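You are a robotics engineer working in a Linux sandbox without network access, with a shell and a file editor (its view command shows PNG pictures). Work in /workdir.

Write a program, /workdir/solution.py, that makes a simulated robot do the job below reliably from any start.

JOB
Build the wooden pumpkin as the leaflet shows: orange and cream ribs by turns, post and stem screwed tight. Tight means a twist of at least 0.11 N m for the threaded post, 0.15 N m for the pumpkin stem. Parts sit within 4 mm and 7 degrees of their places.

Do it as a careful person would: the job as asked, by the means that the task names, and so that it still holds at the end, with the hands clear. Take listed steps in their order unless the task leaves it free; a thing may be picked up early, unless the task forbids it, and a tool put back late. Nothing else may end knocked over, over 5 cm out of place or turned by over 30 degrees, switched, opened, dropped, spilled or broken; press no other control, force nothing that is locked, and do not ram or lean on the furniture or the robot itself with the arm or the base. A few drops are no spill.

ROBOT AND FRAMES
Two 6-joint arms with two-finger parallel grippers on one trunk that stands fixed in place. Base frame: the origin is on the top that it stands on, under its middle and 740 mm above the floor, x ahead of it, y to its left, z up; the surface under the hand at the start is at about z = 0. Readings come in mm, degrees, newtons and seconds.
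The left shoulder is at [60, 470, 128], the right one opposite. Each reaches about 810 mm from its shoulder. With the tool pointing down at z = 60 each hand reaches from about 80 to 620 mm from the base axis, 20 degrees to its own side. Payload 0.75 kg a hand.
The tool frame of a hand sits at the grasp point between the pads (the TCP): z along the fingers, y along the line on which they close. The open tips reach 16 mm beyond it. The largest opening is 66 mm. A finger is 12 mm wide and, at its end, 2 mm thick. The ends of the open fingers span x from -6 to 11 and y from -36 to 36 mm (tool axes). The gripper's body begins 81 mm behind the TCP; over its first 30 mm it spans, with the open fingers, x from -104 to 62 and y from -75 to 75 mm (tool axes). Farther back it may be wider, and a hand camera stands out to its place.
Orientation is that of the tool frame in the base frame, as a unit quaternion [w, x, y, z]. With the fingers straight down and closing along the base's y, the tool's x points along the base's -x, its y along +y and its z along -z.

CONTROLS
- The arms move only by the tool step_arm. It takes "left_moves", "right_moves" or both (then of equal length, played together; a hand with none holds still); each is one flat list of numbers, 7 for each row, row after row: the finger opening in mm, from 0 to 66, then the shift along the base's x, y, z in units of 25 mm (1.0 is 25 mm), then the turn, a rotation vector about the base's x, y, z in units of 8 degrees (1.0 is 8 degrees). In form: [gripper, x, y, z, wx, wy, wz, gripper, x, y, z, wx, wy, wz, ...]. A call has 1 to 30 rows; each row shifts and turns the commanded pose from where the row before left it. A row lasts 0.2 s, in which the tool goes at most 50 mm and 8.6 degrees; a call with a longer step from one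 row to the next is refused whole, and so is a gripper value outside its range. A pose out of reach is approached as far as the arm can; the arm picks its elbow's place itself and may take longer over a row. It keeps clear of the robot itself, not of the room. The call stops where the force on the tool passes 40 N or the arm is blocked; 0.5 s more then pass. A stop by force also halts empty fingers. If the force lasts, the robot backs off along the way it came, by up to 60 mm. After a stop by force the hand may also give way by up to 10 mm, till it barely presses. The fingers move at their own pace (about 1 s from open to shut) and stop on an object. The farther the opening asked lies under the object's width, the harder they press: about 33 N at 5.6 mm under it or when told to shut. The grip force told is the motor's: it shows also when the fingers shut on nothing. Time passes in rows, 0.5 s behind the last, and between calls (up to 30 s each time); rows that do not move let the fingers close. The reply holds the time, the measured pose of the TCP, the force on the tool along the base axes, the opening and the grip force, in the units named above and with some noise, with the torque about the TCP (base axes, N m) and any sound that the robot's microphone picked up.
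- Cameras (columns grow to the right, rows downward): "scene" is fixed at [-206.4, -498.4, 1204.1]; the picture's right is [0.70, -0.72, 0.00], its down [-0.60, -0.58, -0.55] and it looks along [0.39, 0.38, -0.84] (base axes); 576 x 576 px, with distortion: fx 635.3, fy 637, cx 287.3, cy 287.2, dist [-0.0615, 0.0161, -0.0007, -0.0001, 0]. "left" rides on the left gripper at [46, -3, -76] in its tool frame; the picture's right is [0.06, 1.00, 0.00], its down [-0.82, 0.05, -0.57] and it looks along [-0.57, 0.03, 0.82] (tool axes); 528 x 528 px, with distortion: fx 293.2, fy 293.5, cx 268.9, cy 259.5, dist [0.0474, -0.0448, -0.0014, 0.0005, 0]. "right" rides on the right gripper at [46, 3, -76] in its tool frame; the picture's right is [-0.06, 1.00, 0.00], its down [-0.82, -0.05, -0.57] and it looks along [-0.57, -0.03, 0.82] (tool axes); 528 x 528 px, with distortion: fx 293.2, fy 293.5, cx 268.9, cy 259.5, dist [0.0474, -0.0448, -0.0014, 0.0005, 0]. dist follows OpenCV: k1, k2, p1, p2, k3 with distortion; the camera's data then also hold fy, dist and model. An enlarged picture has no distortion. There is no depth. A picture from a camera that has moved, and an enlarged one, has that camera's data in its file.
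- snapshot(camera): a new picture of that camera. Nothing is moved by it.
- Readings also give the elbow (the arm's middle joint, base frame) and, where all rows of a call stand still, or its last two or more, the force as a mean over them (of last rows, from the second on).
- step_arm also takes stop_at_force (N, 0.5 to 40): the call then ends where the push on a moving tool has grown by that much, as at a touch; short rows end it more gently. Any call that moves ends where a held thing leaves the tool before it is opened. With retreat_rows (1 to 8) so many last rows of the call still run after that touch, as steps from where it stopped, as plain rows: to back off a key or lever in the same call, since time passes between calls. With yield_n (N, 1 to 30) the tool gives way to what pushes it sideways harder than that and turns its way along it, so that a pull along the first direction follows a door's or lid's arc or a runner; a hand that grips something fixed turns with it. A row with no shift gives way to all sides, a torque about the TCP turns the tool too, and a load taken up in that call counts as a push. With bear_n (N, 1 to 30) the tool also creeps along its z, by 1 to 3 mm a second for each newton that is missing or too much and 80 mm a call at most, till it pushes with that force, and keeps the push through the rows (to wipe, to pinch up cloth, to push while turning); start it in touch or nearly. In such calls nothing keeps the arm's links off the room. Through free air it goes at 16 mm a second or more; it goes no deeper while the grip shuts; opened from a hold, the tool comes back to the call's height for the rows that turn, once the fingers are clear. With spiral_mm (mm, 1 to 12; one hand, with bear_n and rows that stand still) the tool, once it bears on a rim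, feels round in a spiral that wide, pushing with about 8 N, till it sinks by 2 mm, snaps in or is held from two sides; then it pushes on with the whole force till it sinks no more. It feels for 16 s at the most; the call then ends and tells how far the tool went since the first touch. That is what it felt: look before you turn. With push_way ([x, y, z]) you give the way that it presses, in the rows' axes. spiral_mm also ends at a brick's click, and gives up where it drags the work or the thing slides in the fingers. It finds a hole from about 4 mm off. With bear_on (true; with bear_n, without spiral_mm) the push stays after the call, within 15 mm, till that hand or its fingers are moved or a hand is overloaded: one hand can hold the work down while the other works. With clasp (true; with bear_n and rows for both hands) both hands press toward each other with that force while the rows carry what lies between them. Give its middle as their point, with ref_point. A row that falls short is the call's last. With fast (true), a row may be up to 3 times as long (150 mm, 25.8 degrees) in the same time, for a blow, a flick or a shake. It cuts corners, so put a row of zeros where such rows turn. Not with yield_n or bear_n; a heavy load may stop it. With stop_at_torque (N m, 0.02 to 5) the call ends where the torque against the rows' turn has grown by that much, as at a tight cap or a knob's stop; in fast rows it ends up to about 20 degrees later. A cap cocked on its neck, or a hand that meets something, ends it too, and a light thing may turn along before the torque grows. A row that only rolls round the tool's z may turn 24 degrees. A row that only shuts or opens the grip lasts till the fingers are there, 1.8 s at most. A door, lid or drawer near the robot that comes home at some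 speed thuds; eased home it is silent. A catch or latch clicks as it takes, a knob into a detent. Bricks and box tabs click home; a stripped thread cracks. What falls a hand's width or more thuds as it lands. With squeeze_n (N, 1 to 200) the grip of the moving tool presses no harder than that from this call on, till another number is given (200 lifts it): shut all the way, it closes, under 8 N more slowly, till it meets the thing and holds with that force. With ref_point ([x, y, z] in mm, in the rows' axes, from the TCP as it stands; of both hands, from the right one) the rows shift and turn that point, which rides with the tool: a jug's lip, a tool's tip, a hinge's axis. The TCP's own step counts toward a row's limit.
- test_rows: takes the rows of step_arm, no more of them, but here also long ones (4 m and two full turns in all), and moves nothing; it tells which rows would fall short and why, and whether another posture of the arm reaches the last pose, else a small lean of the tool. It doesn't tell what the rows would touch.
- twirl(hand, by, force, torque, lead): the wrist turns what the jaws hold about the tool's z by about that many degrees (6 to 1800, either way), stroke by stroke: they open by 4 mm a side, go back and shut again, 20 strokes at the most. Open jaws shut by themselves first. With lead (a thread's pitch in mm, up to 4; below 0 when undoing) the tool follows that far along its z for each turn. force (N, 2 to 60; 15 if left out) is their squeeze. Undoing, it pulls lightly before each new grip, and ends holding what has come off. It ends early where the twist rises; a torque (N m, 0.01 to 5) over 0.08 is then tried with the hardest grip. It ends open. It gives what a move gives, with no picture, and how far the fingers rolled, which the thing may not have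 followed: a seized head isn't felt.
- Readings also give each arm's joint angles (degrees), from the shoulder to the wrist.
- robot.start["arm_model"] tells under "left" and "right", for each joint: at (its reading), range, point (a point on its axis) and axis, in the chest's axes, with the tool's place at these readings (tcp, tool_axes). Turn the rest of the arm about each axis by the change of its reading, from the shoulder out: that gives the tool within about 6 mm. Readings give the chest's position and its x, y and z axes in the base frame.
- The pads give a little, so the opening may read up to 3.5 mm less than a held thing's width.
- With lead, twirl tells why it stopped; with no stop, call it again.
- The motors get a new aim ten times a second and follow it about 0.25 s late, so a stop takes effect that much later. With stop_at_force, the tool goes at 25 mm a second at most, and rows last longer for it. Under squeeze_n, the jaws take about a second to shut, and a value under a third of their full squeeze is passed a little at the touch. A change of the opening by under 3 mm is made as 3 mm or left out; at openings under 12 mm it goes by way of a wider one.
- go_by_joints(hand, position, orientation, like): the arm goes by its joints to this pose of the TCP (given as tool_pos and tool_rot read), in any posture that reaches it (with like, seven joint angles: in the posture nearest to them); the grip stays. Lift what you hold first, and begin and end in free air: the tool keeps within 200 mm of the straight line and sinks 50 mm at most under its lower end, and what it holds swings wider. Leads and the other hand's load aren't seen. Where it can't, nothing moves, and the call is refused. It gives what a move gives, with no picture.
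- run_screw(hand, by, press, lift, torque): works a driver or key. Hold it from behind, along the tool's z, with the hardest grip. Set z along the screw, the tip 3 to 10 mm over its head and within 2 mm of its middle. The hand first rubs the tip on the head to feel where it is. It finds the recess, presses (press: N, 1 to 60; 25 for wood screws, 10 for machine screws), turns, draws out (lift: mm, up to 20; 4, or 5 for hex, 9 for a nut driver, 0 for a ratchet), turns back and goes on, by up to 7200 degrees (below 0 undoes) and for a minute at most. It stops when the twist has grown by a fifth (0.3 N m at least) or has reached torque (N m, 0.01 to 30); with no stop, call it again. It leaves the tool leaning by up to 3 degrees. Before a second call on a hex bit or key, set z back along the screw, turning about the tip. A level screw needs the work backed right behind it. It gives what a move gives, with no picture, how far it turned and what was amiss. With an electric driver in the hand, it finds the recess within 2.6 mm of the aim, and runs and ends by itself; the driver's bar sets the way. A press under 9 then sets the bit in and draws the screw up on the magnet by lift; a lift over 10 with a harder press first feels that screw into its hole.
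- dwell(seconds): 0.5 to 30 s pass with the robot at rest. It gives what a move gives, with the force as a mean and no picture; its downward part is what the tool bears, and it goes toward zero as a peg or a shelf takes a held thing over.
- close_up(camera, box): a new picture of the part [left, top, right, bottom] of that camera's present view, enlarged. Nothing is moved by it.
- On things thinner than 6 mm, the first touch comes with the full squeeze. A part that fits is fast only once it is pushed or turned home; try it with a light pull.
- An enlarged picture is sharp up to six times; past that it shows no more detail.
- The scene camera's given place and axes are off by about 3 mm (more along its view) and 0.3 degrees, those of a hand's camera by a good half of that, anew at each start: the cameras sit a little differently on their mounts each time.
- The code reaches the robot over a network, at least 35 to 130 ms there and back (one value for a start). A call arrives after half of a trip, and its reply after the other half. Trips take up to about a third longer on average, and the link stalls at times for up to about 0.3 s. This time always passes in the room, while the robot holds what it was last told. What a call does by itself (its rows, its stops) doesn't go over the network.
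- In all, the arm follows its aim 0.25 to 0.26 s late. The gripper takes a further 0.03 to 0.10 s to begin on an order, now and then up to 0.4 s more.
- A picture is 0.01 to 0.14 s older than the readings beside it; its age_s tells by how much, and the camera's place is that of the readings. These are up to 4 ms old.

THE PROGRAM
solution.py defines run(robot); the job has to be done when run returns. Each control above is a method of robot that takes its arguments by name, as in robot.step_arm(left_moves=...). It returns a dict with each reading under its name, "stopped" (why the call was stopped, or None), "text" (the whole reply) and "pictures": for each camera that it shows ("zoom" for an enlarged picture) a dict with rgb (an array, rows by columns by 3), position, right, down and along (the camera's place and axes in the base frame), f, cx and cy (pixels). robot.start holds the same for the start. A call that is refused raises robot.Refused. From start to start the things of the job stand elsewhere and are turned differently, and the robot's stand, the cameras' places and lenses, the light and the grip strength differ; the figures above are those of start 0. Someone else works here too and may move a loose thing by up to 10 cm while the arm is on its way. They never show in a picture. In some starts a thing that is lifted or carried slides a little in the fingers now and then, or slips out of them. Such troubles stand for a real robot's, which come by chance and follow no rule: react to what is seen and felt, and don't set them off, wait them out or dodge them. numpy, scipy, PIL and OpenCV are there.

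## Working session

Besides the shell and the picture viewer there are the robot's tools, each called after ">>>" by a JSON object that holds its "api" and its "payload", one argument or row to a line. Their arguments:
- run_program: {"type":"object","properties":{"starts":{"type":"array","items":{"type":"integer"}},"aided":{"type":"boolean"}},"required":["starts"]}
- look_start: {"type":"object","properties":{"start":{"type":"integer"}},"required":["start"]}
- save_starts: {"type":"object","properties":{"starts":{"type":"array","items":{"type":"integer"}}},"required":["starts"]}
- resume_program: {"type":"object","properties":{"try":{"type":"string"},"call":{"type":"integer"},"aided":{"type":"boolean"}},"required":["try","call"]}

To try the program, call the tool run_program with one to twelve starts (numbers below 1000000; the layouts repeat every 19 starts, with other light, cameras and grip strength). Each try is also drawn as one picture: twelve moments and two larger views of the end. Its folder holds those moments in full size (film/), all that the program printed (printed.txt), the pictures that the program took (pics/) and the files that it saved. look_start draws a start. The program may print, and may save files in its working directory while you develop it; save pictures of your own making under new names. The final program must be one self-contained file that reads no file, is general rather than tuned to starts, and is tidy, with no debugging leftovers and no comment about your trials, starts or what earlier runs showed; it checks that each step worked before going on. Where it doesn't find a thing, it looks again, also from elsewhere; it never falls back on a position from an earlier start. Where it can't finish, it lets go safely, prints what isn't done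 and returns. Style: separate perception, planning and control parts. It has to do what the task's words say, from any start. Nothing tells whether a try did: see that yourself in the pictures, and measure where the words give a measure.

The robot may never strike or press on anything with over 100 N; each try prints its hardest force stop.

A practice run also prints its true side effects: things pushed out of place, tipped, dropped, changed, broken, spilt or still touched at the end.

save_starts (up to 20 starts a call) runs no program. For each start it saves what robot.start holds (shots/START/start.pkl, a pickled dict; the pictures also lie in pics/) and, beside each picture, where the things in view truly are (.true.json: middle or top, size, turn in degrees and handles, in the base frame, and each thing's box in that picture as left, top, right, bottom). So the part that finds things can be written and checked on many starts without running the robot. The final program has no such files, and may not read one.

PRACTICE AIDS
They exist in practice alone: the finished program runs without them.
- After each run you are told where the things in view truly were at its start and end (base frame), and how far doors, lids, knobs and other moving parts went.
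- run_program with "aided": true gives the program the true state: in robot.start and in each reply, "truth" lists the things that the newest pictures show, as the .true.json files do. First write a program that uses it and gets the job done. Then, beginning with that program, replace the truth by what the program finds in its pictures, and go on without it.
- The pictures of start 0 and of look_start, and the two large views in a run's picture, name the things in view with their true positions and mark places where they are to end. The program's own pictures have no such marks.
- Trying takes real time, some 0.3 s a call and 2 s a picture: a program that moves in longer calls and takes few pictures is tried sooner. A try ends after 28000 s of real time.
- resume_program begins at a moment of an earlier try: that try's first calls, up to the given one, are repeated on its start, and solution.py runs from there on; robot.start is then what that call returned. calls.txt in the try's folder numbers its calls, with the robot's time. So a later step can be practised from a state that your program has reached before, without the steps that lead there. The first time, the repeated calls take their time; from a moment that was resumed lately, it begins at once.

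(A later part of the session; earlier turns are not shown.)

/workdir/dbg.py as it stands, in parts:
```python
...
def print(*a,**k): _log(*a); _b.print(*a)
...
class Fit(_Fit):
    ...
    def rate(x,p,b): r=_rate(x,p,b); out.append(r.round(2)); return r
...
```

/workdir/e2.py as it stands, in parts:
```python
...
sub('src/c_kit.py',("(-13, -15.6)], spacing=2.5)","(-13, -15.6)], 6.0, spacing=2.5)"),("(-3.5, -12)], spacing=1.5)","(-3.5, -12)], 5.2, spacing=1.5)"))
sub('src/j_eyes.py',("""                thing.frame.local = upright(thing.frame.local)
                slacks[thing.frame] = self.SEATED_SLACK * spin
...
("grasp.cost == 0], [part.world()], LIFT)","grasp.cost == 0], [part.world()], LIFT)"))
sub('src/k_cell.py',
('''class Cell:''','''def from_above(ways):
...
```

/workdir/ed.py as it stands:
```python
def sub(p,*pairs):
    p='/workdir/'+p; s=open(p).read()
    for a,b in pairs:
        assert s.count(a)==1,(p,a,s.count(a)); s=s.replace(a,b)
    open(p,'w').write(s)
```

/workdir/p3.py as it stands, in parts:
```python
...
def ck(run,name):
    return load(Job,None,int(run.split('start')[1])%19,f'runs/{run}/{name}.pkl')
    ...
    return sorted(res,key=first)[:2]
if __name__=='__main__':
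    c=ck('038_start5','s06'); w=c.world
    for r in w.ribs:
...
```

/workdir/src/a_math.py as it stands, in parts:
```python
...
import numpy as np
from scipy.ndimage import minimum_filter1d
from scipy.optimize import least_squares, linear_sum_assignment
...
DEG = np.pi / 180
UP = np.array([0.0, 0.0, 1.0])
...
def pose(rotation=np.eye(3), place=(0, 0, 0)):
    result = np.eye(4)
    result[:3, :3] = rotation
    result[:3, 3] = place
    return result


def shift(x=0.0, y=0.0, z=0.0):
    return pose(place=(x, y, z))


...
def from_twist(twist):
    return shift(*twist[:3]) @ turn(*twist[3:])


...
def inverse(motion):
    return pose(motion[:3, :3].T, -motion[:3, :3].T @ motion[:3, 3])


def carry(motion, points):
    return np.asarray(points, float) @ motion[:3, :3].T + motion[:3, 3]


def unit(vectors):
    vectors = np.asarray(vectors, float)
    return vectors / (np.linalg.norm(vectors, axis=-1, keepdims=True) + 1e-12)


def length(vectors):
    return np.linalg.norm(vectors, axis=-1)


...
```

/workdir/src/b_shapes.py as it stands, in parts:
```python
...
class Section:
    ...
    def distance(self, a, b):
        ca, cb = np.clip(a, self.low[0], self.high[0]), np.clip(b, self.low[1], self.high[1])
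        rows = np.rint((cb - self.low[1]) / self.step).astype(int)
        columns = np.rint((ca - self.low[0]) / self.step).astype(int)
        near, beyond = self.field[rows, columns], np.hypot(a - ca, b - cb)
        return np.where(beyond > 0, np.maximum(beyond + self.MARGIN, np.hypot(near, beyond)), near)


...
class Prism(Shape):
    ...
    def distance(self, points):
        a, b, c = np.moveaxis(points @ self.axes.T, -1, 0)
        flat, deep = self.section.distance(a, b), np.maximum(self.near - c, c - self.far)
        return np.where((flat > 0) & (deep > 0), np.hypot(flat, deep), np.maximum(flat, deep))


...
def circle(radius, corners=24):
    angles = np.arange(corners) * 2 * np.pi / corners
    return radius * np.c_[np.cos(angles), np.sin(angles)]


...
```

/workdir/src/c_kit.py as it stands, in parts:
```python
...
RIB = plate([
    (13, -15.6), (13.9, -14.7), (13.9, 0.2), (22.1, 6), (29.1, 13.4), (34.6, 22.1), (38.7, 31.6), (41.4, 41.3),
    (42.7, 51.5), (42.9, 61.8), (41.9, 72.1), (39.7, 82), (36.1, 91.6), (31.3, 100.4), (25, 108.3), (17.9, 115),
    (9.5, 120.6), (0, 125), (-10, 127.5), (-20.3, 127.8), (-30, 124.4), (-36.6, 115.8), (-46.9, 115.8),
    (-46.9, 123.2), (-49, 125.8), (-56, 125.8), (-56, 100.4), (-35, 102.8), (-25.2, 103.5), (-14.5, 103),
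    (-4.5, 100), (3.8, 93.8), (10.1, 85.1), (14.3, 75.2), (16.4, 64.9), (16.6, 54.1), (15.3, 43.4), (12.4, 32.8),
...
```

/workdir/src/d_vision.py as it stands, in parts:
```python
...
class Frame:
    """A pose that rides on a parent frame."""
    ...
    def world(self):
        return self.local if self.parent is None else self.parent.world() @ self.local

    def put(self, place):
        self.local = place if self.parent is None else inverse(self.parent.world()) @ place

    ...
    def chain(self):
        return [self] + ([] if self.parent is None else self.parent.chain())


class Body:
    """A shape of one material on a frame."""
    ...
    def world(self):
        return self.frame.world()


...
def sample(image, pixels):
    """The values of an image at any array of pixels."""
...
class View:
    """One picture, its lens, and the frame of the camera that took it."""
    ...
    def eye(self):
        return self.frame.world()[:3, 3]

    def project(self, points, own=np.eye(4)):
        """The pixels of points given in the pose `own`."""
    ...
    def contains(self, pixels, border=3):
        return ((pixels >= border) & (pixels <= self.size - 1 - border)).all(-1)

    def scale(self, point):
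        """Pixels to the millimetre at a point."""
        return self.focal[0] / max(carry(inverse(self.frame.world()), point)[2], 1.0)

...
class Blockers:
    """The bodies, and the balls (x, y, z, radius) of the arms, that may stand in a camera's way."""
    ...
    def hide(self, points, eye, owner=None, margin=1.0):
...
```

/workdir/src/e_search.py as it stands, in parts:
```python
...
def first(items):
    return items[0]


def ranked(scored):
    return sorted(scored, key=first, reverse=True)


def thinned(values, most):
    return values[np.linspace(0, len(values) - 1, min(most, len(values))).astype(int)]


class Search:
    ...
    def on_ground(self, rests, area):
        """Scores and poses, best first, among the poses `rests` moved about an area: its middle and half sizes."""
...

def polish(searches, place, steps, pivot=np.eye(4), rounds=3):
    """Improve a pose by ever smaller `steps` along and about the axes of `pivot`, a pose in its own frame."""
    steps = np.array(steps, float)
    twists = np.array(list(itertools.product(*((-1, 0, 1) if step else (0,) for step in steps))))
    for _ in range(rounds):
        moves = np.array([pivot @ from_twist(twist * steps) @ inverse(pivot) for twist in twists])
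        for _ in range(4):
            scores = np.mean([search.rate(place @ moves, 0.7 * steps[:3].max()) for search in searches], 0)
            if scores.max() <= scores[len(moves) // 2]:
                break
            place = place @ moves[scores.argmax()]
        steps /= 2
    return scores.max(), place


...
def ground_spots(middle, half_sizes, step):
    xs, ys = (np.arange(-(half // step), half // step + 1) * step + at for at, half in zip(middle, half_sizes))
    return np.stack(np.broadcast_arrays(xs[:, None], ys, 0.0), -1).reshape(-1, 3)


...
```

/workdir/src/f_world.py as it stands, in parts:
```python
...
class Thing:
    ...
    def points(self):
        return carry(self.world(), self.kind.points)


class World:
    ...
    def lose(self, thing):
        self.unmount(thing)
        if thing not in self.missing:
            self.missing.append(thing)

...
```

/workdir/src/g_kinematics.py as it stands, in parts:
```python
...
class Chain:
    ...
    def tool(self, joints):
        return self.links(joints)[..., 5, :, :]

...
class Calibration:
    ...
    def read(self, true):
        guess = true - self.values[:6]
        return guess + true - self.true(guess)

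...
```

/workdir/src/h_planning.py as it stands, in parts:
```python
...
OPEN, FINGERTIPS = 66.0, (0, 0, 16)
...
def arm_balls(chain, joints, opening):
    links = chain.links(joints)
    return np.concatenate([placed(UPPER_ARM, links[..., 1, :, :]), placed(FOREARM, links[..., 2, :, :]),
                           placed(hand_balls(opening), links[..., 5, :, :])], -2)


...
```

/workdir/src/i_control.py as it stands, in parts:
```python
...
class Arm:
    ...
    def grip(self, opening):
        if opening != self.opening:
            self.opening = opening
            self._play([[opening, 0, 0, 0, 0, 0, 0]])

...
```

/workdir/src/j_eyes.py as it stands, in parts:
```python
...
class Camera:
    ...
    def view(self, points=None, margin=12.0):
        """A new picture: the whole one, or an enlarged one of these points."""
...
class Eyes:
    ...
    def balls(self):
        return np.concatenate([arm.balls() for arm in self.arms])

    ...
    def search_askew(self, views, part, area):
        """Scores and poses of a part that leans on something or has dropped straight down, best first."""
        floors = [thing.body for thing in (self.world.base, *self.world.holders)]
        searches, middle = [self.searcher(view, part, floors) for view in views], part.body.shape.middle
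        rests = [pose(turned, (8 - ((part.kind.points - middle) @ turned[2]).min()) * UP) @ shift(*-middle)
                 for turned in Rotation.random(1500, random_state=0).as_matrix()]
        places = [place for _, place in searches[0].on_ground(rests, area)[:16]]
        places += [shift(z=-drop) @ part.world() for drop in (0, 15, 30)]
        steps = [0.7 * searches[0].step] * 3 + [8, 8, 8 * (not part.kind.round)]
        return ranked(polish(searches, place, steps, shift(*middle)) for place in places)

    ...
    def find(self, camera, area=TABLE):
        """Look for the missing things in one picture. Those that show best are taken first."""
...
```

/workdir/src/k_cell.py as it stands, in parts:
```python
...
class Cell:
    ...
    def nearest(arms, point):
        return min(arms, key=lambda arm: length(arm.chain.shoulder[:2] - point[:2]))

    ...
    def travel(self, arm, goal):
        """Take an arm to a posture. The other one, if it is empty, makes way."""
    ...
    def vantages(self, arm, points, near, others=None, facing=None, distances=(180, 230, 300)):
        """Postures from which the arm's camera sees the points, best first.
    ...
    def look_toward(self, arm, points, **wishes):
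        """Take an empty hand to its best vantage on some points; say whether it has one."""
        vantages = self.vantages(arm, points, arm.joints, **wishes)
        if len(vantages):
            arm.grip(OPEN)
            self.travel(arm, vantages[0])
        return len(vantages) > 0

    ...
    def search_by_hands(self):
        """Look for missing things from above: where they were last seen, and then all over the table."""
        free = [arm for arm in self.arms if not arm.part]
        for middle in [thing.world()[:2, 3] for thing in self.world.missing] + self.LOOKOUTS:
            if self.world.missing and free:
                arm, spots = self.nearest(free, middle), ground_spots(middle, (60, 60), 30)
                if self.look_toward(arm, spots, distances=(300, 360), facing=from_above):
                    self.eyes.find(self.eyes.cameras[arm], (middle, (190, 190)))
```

View /workdir/m.jpg

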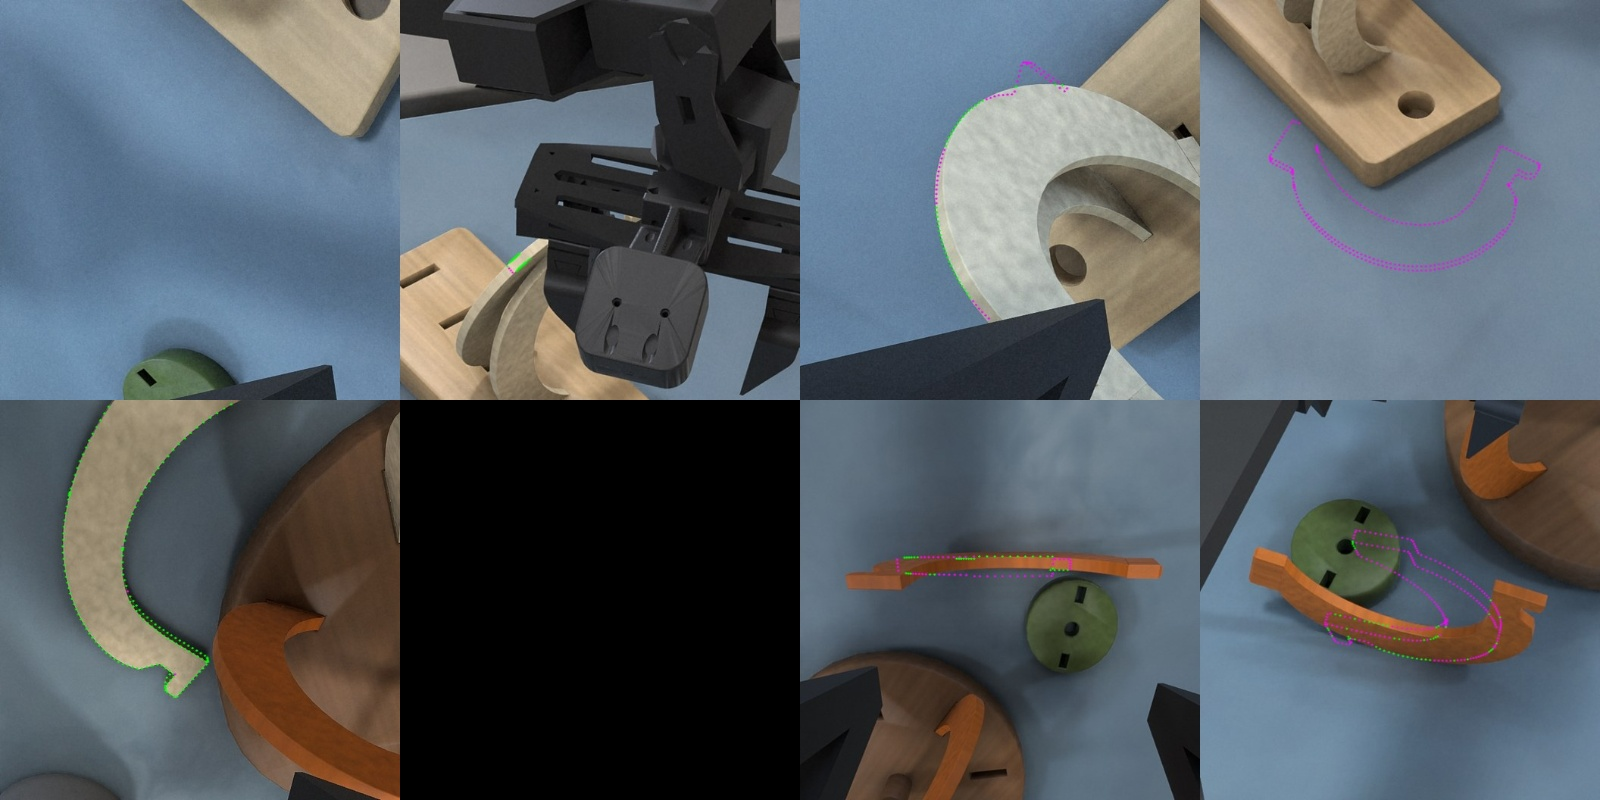

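```bash
cd /workdir && sed -n 15,36p src/e_search.py; sed -n 1,155p src/b_shapes.py
```

```text
class Search:
    """Rates poses of a frame by whether its bodies' colours show inside their outlines and not just outside."""

    def __init__(self, view, frame, bodies, unseen=None, taken=None):
        """`unseen` marks the pixels that an arm may cover, `taken` those that other things account for."""
        self.view, self.bodies, self.step = view, bodies, np.clip(bodies[0].shape.radius / 5, 4, 12)
        self.offsets = [inverse(frame.world()) @ body.world() for body in bodies]
        self.unseen = np.zeros(view.rgb.shape[:2], np.float32) if unseen is None else unseen.astype(np.float32)
        self.masks = {body.material: view.mask(body.material) * (1 if taken is None else ~taken) for body in bodies}

    def rate(self, places, blur):
        """Scores, up to 1, for poses that all look much the same from the camera; `blur` is their spacing."""
        view, typical, scores, weights = self.view, places[len(places) // 2], [], []
        for body, offset in zip(self.bodies, self.offsets):
            shape, own = body.shape, typical @ offset
            index, across, outer = edges_seen(shape, carry(inverse(own), view.eye()))
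            edge, across = thinned(shape.points[index[outer]], 40), thinned(across[outer], 40)
            margin = max(blur, 1.5 / view.scale(carry(own, shape.middle)))
            inside = np.r_[edge - min(margin, (shape.high - shape.low).min() / 2) * across, thinned(shape.skin, 20)]
            points = carry(offset, np.r_[inside, edge + 1.3 * margin * across])
# =====================================================================================
# Shapes of the kit's parts
# =====================================================================================

class Section:
    """A flat outline with the signed distance to it (negative inside)."""
    MARGIN = 45.0

    def __init__(self, outline):
        outline = np.asarray(outline, float)
        self.step = max(0.25, np.ptp(outline, axis=0).max() / 600)
        self.low = outline.min(0) - self.MARGIN
        self.high = outline.max(0) + self.MARGIN
        columns, rows = np.ceil((self.high - self.low) / self.step).astype(int) + 1
        inside = np.zeros((rows, columns), np.uint8)
        cv2.fillPoly(inside, [np.round((outline - self.low) / self.step * 16).astype(np.int32)], 1, shift=4)
        self.field = self.step * (cv2.distanceTransform(1 - inside, cv2.DIST_L2, 5)
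                                  - cv2.distanceTransform(inside, cv2.DIST_L2, 5) + inside)

    def distance(self, a, b):
        ca, cb = np.clip(a, self.low[0], self.high[0]), np.clip(b, self.low[1], self.high[1])
        rows = np.rint((cb - self.low[1]) / self.step).astype(int)
        columns = np.rint((ca - self.low[0]) / self.step).astype(int)
        near, beyond = self.field[rows, columns], np.hypot(a - ca, b - cb)
        return np.where(beyond > 0, np.maximum(beyond + self.MARGIN, np.hypot(near, beyond)), near)


def along_outline(outline, spacing, closed=True):
    """Points spread along an anticlockwise outline, with its direction and outward normal there."""
    outline = np.asarray(outline, float)
    points, directions = [], []
    for start, end in zip(outline if closed else outline[:-1], np.roll(outline, -1, 0)):
        count = max(1, round(length(end - start) / spacing))
        points += [start + (end - start) * (k + 0.5) / count for k in range(count)]
        directions += [unit(end - start)] * count
    directions = np.array(directions)
    return np.array(points), directions, np.c_[directions[:, 1], -directions[:, 0]]


class Shape:
    """A solid as points on its edges. Each has a direction, the normals of two faces and a kind."""
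    SMOOTH, SHARP, HOLE, OPENING = range(4)

    def __init__(self):
        self.points, self.directions, self.normal_a, self.normal_b = (np.zeros((0, 3)) for _ in range(4))
        self.kinds = np.zeros(0, int)
        self.skin = np.zeros((0, 3))
        self.facets = []

    def add_edges(self, points, directions, normal_a, normal_b, kind):
        for name, values in (("points", points), ("directions", directions),
                             ("normal_a", normal_a), ("normal_b", normal_b)):
            setattr(self, name, np.r_[getattr(self, name), np.broadcast_to(values, points.shape)])
        self.kinds = np.r_[self.kinds, np.full(len(points), kind)]

    def add_hole(self, outline, place, spacing=2.0, kind=HOLE):
        """The rim of a dark hole, or of an opening that light may show through, in the xy plane of `place`."""
        points, directions, normals = along_outline(outline, spacing)
        raised = [np.c_[values, np.zeros(len(values))] for values in (points, directions, normals)]
        rotation = place[:3, :3].T
        self.add_edges(carry(place, raised[0]), raised[1] @ rotation, UP @ rotation,
                       raised[2] @ rotation, kind)

    def finish(self, corners):
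        self.low, self.high = corners.min(0), corners.max(0)
        self.middle = (self.low + self.high) / 2
        self.radius = length(corners - self.middle).max()


class Prism(Shape):
    """An anticlockwise outline drawn out from `near` to `far`; `axes` are its two axes and the third one."""

    def __init__(self, outline, near, far, axes=np.eye(3), spacing=3.0):
        super().__init__()
        outline = np.asarray(outline, float)
        self.section, self.axes, self.near, self.far = Section(outline), np.asarray(axes, float), near, far

        def place(flat, depth=0.0):
            return np.c_[flat, np.broadcast_to(depth, len(flat))] @ self.axes

        points, directions, normals = along_outline(outline, spacing)
        for depth, side in ((near, -1), (far, 1)):
            self.add_edges(place(points, depth), place(directions), side * self.axes[2], place(normals), self.SHARP)
        sides = unit(np.roll(outline, -1, 0) - outline)
        outward = np.c_[sides[:, 1], -sides[:, 0]]
        for part in np.arange(0.5, 2 * round((far - near) / 2 / spacing + 0.49)):
            depth = near + (far - near) * part / (2 * round((far - near) / 2 / spacing + 0.49))
            self.add_edges(place(outline, depth), self.axes[2], place(outward), place(np.roll(outward, 1, 0)),
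                           self.SMOOTH)
        front, back = place(outline, near), place(outline, far)
        self.facets = [front[None], back[None], np.stack([front, np.roll(front, -1, 0), np.roll(back, -1, 0), back], 1)]
        grid = np.mgrid[tuple(slice(a, b, spacing) for a, b in zip(outline.min(0), outline.max(0)))].reshape(2, -1).T
        self.skin = place(grid[self.section.distance(*grid.T) < -1.5], (near + far) / 2)
        self.finish(np.r_[front, back])

    def distance(self, points):
        a, b, c = np.moveaxis(points @ self.axes.T, -1, 0)
        flat, deep = self.section.distance(a, b), np.maximum(self.near - c, c - self.far)
        return np.where((flat > 0) & (deep > 0), np.hypot(flat, deep), np.maximum(flat, deep))


class Lathe(Shape):
    """A profile of (radius, height) points, from the bottom to the top, turned about z."""

    def __init__(self, profile, spacing=3.0, sides=48):
        super().__init__()
        profile = np.asarray(profile, float)
        self.section = Section(np.r_[profile, profile[::-1] * [-1, 1]])

        def spin(flat, angles):
            flat = np.atleast_2d(flat)[:, None]
            return np.stack(np.broadcast_arrays(flat[..., 0] * np.cos(angles), flat[..., 0] * np.sin(angles),
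                                                flat[..., 1]), -1).reshape(-1, 3)

        angles = np.arange(sides) * 2 * np.pi / sides
        points, directions, normals = along_outline(profile, spacing, closed=False)
        self.add_edges(spin(points, angles), spin(directions, angles), spin(normals, angles - np.pi / sides),
                       spin(normals, angles + np.pi / sides), self.SMOOTH)
        ways = unit(np.diff(profile, axis=0))
        outward = np.r_[[[0, -1]], np.c_[ways[:, 1], -ways[:, 0]], [[0, 1]]]
        for corner, below, above in zip(profile, outward, outward[1:]):
            count = max(16, round(2 * np.pi * corner[0] / spacing))
            ring = np.arange(count) * 2 * np.pi / count
            self.add_edges(spin(corner, ring), spin([1, 0], ring + np.pi / 2), spin(below, ring), spin(above, ring),
                           self.SHARP if below @ above < 0.5 else self.SMOOTH)
        rings = spin(profile, angles[::2]).reshape(len(profile), -1, 3)
        beside = np.roll(rings, -1, 1)
        self.facets = [rings, np.stack([rings[:-1], beside[:-1], beside[1:], rings[1:]], 2).reshape(-1, 4, 3)]
        self.skin = spin(points * [0.6, 1], angles[::8])
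        self.finish(rings.reshape(-1, 3))

    def distance(self, points):
        return self.section.distance(np.hypot(points[..., 0], points[..., 1]), points[..., 2])


def rectangle(x0, x1, y0, y1):
    return np.array([(x0, y0), (x1, y0), (x1, y1), (x0, y1)], float)


def circle(radius, corners=24):
    angles = np.arange(corners) * 2 * np.pi / corners
    return radius * np.c_[np.cos(angles), np.sin(angles)]


def rounded_block(size_x, size_y, height, corner=8.0):
    arcs = [np.sign(arc[1]) * [size_x / 2 - corner, size_y / 2 - corner] + arc
            for arc in (np.roll(circle(corner, 12), -3 * k, 0)[:4] for k in range(4))]
    return Prism(np.concatenate(arcs), 0, height, spacing=5.0)


def plate(outline, thickness, spacing):
    """A flat part that stands in its own xz plane."""
    return Prism(outline, -thickness / 2, thickness / 2, axes=[(1, 0, 0), (0, 0, 1), (0, -1, 0)], spacing=spacing)
```

```bash
cd /workdir && python3 - <<'E'
from ed import sub
sub('src/a_math.py',("from scipy.ndimage import minimum_filter1d","from scipy.ndimage import maximum_filter, minimum_filter1d, uniform_filter"))
sub('src/e_search.py',
('''def polish(''','''def in_the_air(searches, area, height=220):
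    """Poses at any height and of any turn that put a body where all the views may have its colour; best first."""
    body, step = searches[0].bodies[0], searches[0].step / 2
    shape, (middle, half_sizes) = body.shape, area
    low, high = np.r_[np.subtract(middle, half_sizes), -2 * step], np.r_[np.add(middle, half_sizes), height]
    grid = np.moveaxis(np.mgrid[tuple(slice(a, b, step) for a, b in zip(low, high))], 0, -1)
    seen, allowed = 0, grid[..., 2] > 0
    for search in searches:
        pixels = search.view.project(grid)
        inside = search.view.contains(pixels, 0)
        likeness = sample(search.masks[body.material], pixels) * inside
        seen = np.maximum(seen, likeness)
        allowed = allowed * np.maximum(likeness, 0.6 * np.maximum(sample(search.unseen, pixels), ~inside))
    hull = uniform_filter(maximum_filter(seen * allowed, 2), 3)
    dense = uniform_filter(hull, int(1.2 * shape.radius / step), mode="constant")[::2, ::2, ::2]
    spots = 2 * np.array(np.unravel_index(np.argsort(-dense, axis=None)[:2000], dense.shape)).T
    border = int(shape.radius / step) + 2
    hull, found = np.pad(hull, border), []
    strides, skin = np.array(hull.strides) // hull.itemsize, thinned(shape.skin, 40) - shape.middle
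    for turned in Rotation.random(5000, random_state=0).as_matrix():
        scores = hull.ravel()[((spots + border) @ strides)[:, None] + np.round(skin @ turned.T / step).astype(int) @ strides]
        best = scores.mean(1).argmax()
        found.append((scores[best].mean(), pose(turned, low + step * spots[best]) @ shift(*-shape.middle)))
    return ranked(found)


def polish('''))
E
cat > p8.py <<'E'
exec(open('p3.py').read().split("if __name__=='__main__':\n    c=ck")[0])
import time,sys
def render(c,cam,frame,true):
    v=copy.copy(cam.lens); v.frame=frame; v.masks={}
    w=c.world; ahead=inverse(frame.world()); items=[]
    for b in w.bodies()+[true]:
        if carry(ahead@b.world(),b.shape.middle)[2]<b.shape.radius/2: continue
        for g in b.shape.facets:
            for f in g: items.append((length(carry(ahead@b.world(),f)).mean()+(60 if b.material in('pine',) or b is w.base.body else 0),b.material,v.project(f,b.world())))
    for *m,r in c.eyes.balls():
        if carry(ahead,m)[2]>1.2*r: items.append((length(carry(ahead,m)),None,v.project(m)+circle(0.8*r*v.scale(m))))
    names=list(View.COLOURS); im=np.zeros(v.rgb.shape[:2],np.uint8)
    for _,m,p in sorted(items,key=lambda x:-x[0]): cv2.fillPoly(im,[np.round(p).astype(np.int32)],names.index(m) if m else 99)
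    for k,n in enumerate(names): v.masks[n]=cv2.GaussianBlur((im==k).astype(np.float32),(0,0),0.7)*0.9
    v.masks['cream']=np.maximum(v.masks['cream'],0.6*v.masks['pine']); v.masks['bark']=np.maximum(v.masks['bark'],0.4*v.masks['walnut']); v.masks['walnut']=np.maximum(v.masks['walnut'],0.4*v.masks['bark'])
    v.im=im; return v
def drop(w,part,rng):
    bodies=w.bodies(without=[part])[3:]; pts=part.body.shape.points[::7]
    while True:
        at=(part.holder or w.base).world()[:3,3] if rng.random()<0.5 else w.base.world()[:3,3]
        p=pose(Rotation.random(random_state=rng).as_matrix(),[*(at[:2]+rng.normal(size=2)*60),0])@shift(*-part.body.shape.middle)
        for z in range(260,0,-2):
            q=carry(shift(z=z)@p,pts)
            if q[:,2].min()<1 or min(b.shape.distance(carry(inverse(b.world()),q)).min() for b in bodies)<1: break
        if q[:,2].min()<(40 if part.body.shape.radius>60 else 200): return shift(z=z)@p
def err(part,a,b):
    if part.kind.round or part.kind.slots:
        e=lambda a,b:length(carry(a,[[0,0,0],[0,0,part.body.shape.high[2]]])-carry(b,[[0,0,0],[0,0,part.body.shape.high[2]]])).max()
        return min(e(a,b),e(a@part.kind.rests[1],b)) if part.kind.slots else e(a,b)
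    return length(carry(a,part.kind.points)-carry(b,part.kind.points)).max()
def cases(n,seed=0):
    rng=np.random.default_rng(seed)
    for k in range(n):
        run=['043_start2','043_start3','043_start16','042_start7'][k%4]; which=['rib','rib','leaf','rib','stem','rib','crown','post','leaf'][k%9]
        name={'rib':'s0%d'%rng.integers(1,9),'leaf':'s12','stem':'s10','crown':'s09','post':'s00'}[which]
        c=ck(run,name); w=c.world
        part={'rib':next((r for r in rng.permutation(w.ribs) if r not in w.mounted),None),'leaf':w.leaves[0],'stem':w.stem,'crown':w.crown,'post':w.post}[which]
        true=drop(w,part,rng); w.lose(part); part.frame.put(shift(*rng.normal(size=2)*25,40)@true)
        for a in c.arms: a.joints=c.parks[a][0]; a.fix=np.eye(4); a.tool.local=a.chain.tool(a.joints); a.gap=66
        yield c,part,true
if __name__=='__main__':
    good=[]
    for k,(c,part,true) in enumerate(cases(int(sys.argv[1]))):
        middle=carry(part.world(),part.body.shape.middle)[:2]; arm=c.nearest(c.arms,middle)
        vs=c.lookouts(arm,middle) if hasattr(c,'lookouts') else c.vantages(arm,ground_spots(middle,(60,60),30),arm.joints,distances=(300,360),facing=from_above)
        if not len(vs): print(k,part.name,'no vantage'); continue
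        arm.joints=vs[0]; arm.tool.local=arm.chain.tool(arm.joints); tb=Body(part.body.shape,Frame(true),part.material)
        rng=np.random.default_rng(k)
        views=[render(c,c.eyes.cameras[arm],Frame(arm.eye.world()@from_twist(rng.normal(size=6)*[1,1,1,.3,.3,.3])),tb),render(c,c.eyes.scene,c.eyes.scene.frame,tb)]; views[0].frame=arm.eye
        t=time.time(); f=c.eyes.search_askew(views,part,(middle,(190,190))); t=time.time()-t
        es=[err(part,p,true) for _,p in f]; i=next((i for i,e in enumerate(es) if e<12),None); good.append(i is not None and i<6)
        print(k,part.name,carry(true,part.body.shape.middle).round(),f't {t:.1f} rank',i,'scores',round(f[0][0],2),i is not None and round(f[i][0],2),'err',round(es[0]),round(min(es)),flush=True)
    print(np.mean(good))
E
timeout 550 python3 p8.py 18
```

```text
0 cream rib [ 473. -319.   90.] t 11.4 rank 0 scores 0.73 0.73 err 1 1
1 cream rib [238. 290. 102.] t 9.9 rank None scores 0.62 False err 38 26
2 leaf [ 320. -359.   70.] t 8.1 rank None scores 0.45 False err 66 27
3 cream rib [ 410. -343.   66.] t 10.5 rank 0 scores 0.75 0.75 err 2 2
4 stem [300.  -4. 162.] t 9.6 rank None scores 0.68 False err 216 46
5 cream rib [ 281. -271.   76.] t 9.9 rank 0 scores 0.72 0.72 err 3 3
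6 crown [ 235. -141.  174.] t 12.4 rank None scores 0.32 False err 149 27
7 post [257. -57.  84.] t 10.6 rank None scores 0.42 False err 18 18
8 leaf [175. -47.  56.] t 6.2 rank None scores 0.45 False err 70 13
9 cream rib [ 244. -315.   78.] t 10.7 rank 0 scores 0.74 0.74 err 9 9
10 cream rib [ 378. -274.   70.] t 8.6 rank 0 scores 0.74 0.74 err 6 4
11 leaf [200. -33. 172.] t 7.8 rank 0 scores 0.41 0.41 err 3 3
12 cream rib [ 539. -301.  102.] t 9.0 rank 0 scores 0.69 0.69 err 3 3
13 stem [209. -83. 156.] t 0.3 rank None scores 0.22 False err 32 32
14 cream rib [204. -84. 102.] t 9.4 rank None scores 0.34 False err 76 14
15 crown [ 262. -116.  182.] t 0.7 rank None scores 0.32 False err 30 30
16 post [408. 260.  16.] t 8.1 rank 1 scores 0.74 0.74 err 126 5
17 leaf [ 248. -527.   26.] t 6.5 rank None scores 0.69 False err 20 17
0.4444444444444444
```

```bash
cd /workdir && python3 - <<'E'
from ed import sub
sub('src/j_eyes.py',
('''        rests = [pose(turned, (8 - ((part.kind.points - middle) @ turned[2]).min()) * UP) @ shift(*-middle)
                 for turned in Rotation.random(1500, random_state=0).as_matrix()]
        places = [place for _, place in searches[0].on_ground(rests, area)[:16]]
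        places += [shift(z=-drop) @ part.world() for drop in (0, 15, 30)]
''','''        rated = [(np.mean([search.rate(place[None], 0.6 * search.step) for search in searches]), place)
                 for _, place in in_the_air(searches, area)[:500]]
        places = [place for _, place in ranked(rated)[:24]] + [shift(z=-drop) @ part.world() for drop in (0, 15, 30)]
'''))
sub('src/k_cell.py',
('''                arm, spots = self.nearest(free, middle), ground_spots(middle, (60, 60), 30)
                if self.look_toward(arm, spots, distances=(300, 360), facing=from_above):
                    self.eyes.find(self.eyes.cameras[arm], (middle, (190, 190)))
''','''                arm = self.nearest(free, middle)
                for joints in self.lookouts(arm, middle)[:1]:
                    arm.grip(OPEN)
                    self.travel(arm, joints)
                    self.eyes.find(self.eyes.cameras[arm], (middle, (190, 190)))

    def lookouts(self, arm, middle):
        """Good postures, in a chance order, for looking at a part of the table along with the scene camera."""
        spots, eye = ground_spots(middle, (60, 60), 30) + 50 * UP, self.eyes.scene.lens.eye()
        joints = self.vantages(arm, spots, arm.joints, distances=(300, 360),
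                               facing=lambda ways: length(np.cross(ways, unit(spots[0] - eye))) * -ways[:, 2])
        hidden = [Blockers(balls=arm_balls(arm.chain, posture, OPEN)).hide(spots, eye).mean() for posture in joints]
        return joints[np.argsort(hidden + np.arange(len(joints)) / 60 + 0.15 * self.random.random(len(joints)))]
'''))
E
timeout 570 python3 p8.py 36
```

```text
0 cream rib [ 473. -319.   90.] t 7.2 rank 0 scores 0.76 0.76 err 3 3
1 cream rib [238. 290. 102.] t 7.3 rank 0 scores 0.78 0.78 err 4 4
2 leaf [ 320. -359.   70.] t 7.8 rank 0 scores 0.56 0.56 err 4 3
3 cream rib [ 410. -343.   66.] t 7.7 rank 0 scores 0.76 0.76 err 10 2
4 stem [300.  -4. 162.] t 4.9 rank None scores 0.64 False err 45 41
5 cream rib [ 281. -271.   76.] t 6.7 rank 0 scores 0.8 0.8 err 3 2
6 crown [ 235. -141.  174.] t 8.2 rank None scores 0.36 False err 23 17
7 post [257. -57.  84.] t 4.4 rank 1 scores 0.45 0.43 err 40 12
8 leaf [175. -47.  56.] t 8.2 rank None scores 0.5 False err 76 17
9 cream rib [ 244. -315.   78.] t 7.8 rank 0 scores 0.7 0.7 err 7 4
10 cream rib [ 378. -274.   70.] t 7.3 rank 0 scores 0.73 0.73 err 2 2
11 leaf [200. -33. 172.] t 7.4 rank 0 scores 0.46 0.46 err 3 3
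12 cream rib [ 539. -301.  102.] t 7.3 rank 0 scores 0.8 0.8 err 3 2
13 stem [209. -83. 156.] t 4.7 rank None scores 0.39 False err 92 32
14 cream rib [204. -84. 102.] t 7.1 rank 0 scores 0.82 0.82 err 5 2
15 crown [ 262. -116.  182.] t 8.3 rank 2 scores 0.44 0.39 err 17 6
16 post [408. 260.  16.] t 4.0 rank 0 scores 0.81 0.81 err 3 2
17 leaf [ 248. -527.   26.] t 8.0 rank 1 scores 0.59 0.58 err 14 6
18 cream rib [ 377. -334.   34.] t 7.0 rank 0 scores 0.73 0.73 err 3 3
19 cream rib [351. -74. 108.] t 7.4 rank 0 scores 0.74 0.74 err 4 2
20 leaf [ 165. -237.   36.] t 7.3 rank 0 scores 0.59 0.59 err 2 2
21 cream rib [ 364. -213.   56.] t 6.8 rank 0 scores 0.76 0.76 err 5 3
22 stem [245. -53. 176.] t 3.9 rank 8 scores 0.67 0.65 err 36 2
23 orange rib [244.  56.  44.] t 6.7 rank 0 scores 0.81 0.81 err 5 4
24 crown [168.  19. 120.] t 8.2 rank 0 scores 0.53 0.53 err 2 1
25 post [237.  -4.  74.] t 4.3 rank None scores 0.3 False err 153 72
26 leaf [ 241. -271.   40.] t 8.1 rank 1 scores 0.55 0.54 err 21 6
27 cream rib [426. 344.  52.] t 7.1 rank 0 scores 0.63 0.63 err 2 2
28 cream rib [ 514. -287.  100.] t 7.4 rank 0 scores 0.77 0.77 err 2 2
29 leaf [256. -24. 214.] t 7.7 rank 0 scores 0.61 0.61 err 2 2
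30 orange rib [ 489. -419.   64.] t 7.1 rank 0 scores 0.77 0.77 err 3 2
31 stem [311. -83. 166.] t 4.8 rank None scores 0.41 False err 32 30
32 cream rib [413. 340.  96.] t 7.1 rank 0 scores 0.67 0.67 err 3 1
33 crown [215. -71. 180.] t 8.8 rank 0 scores 0.51 0.51 err 4 2
34 post [ 332. -122.   38.] t 4.1 rank 0 scores 0.66 0.66 err 9 3
35 leaf [ 215. -122.  184.] t 8.0 rank None scores 0.32 False err 31 14
0.7777777777777778
```

```bash
cd /workdir && python3 - <<'E'
exec(open('src/a_math.py').read()+open('src/b_shapes.py').read()+open('src/c_kit.py').read())
for x,z in ((0,-8),(21,26),(29.7,58),(24,85),(7,107),(-18,115.5)):
    best=[]
    for a in range(-60,120,2):
        d=np.array([np.cos(a*DEG),np.sin(a*DEG)]); t=np.arange(-30,30,0.1); ins=RIB.section.distance(*(np.array([x,z])+t[:,None]*d).T)<0
        best.append((ins.sum()*0.1,a,(np.array([x,z])+t[ins].mean()*d).round(1)))
    print(min(best,key=lambda b:b[0]))
E
```

```text
(np.float64(22.6), 110, array([-1.1, -4.9]))
(np.float64(23.900000000000002), -32, array([22.3, 25.2]))
(np.float64(26.1), -6, array([29.6, 58. ]))
(np.float64(26.1), 20, array([24.4, 85.1]))
(np.float64(24.900000000000002), 54, array([  7.1, 107.1]))
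(np.float64(24.3), 84, array([-18. , 115.4]))
```

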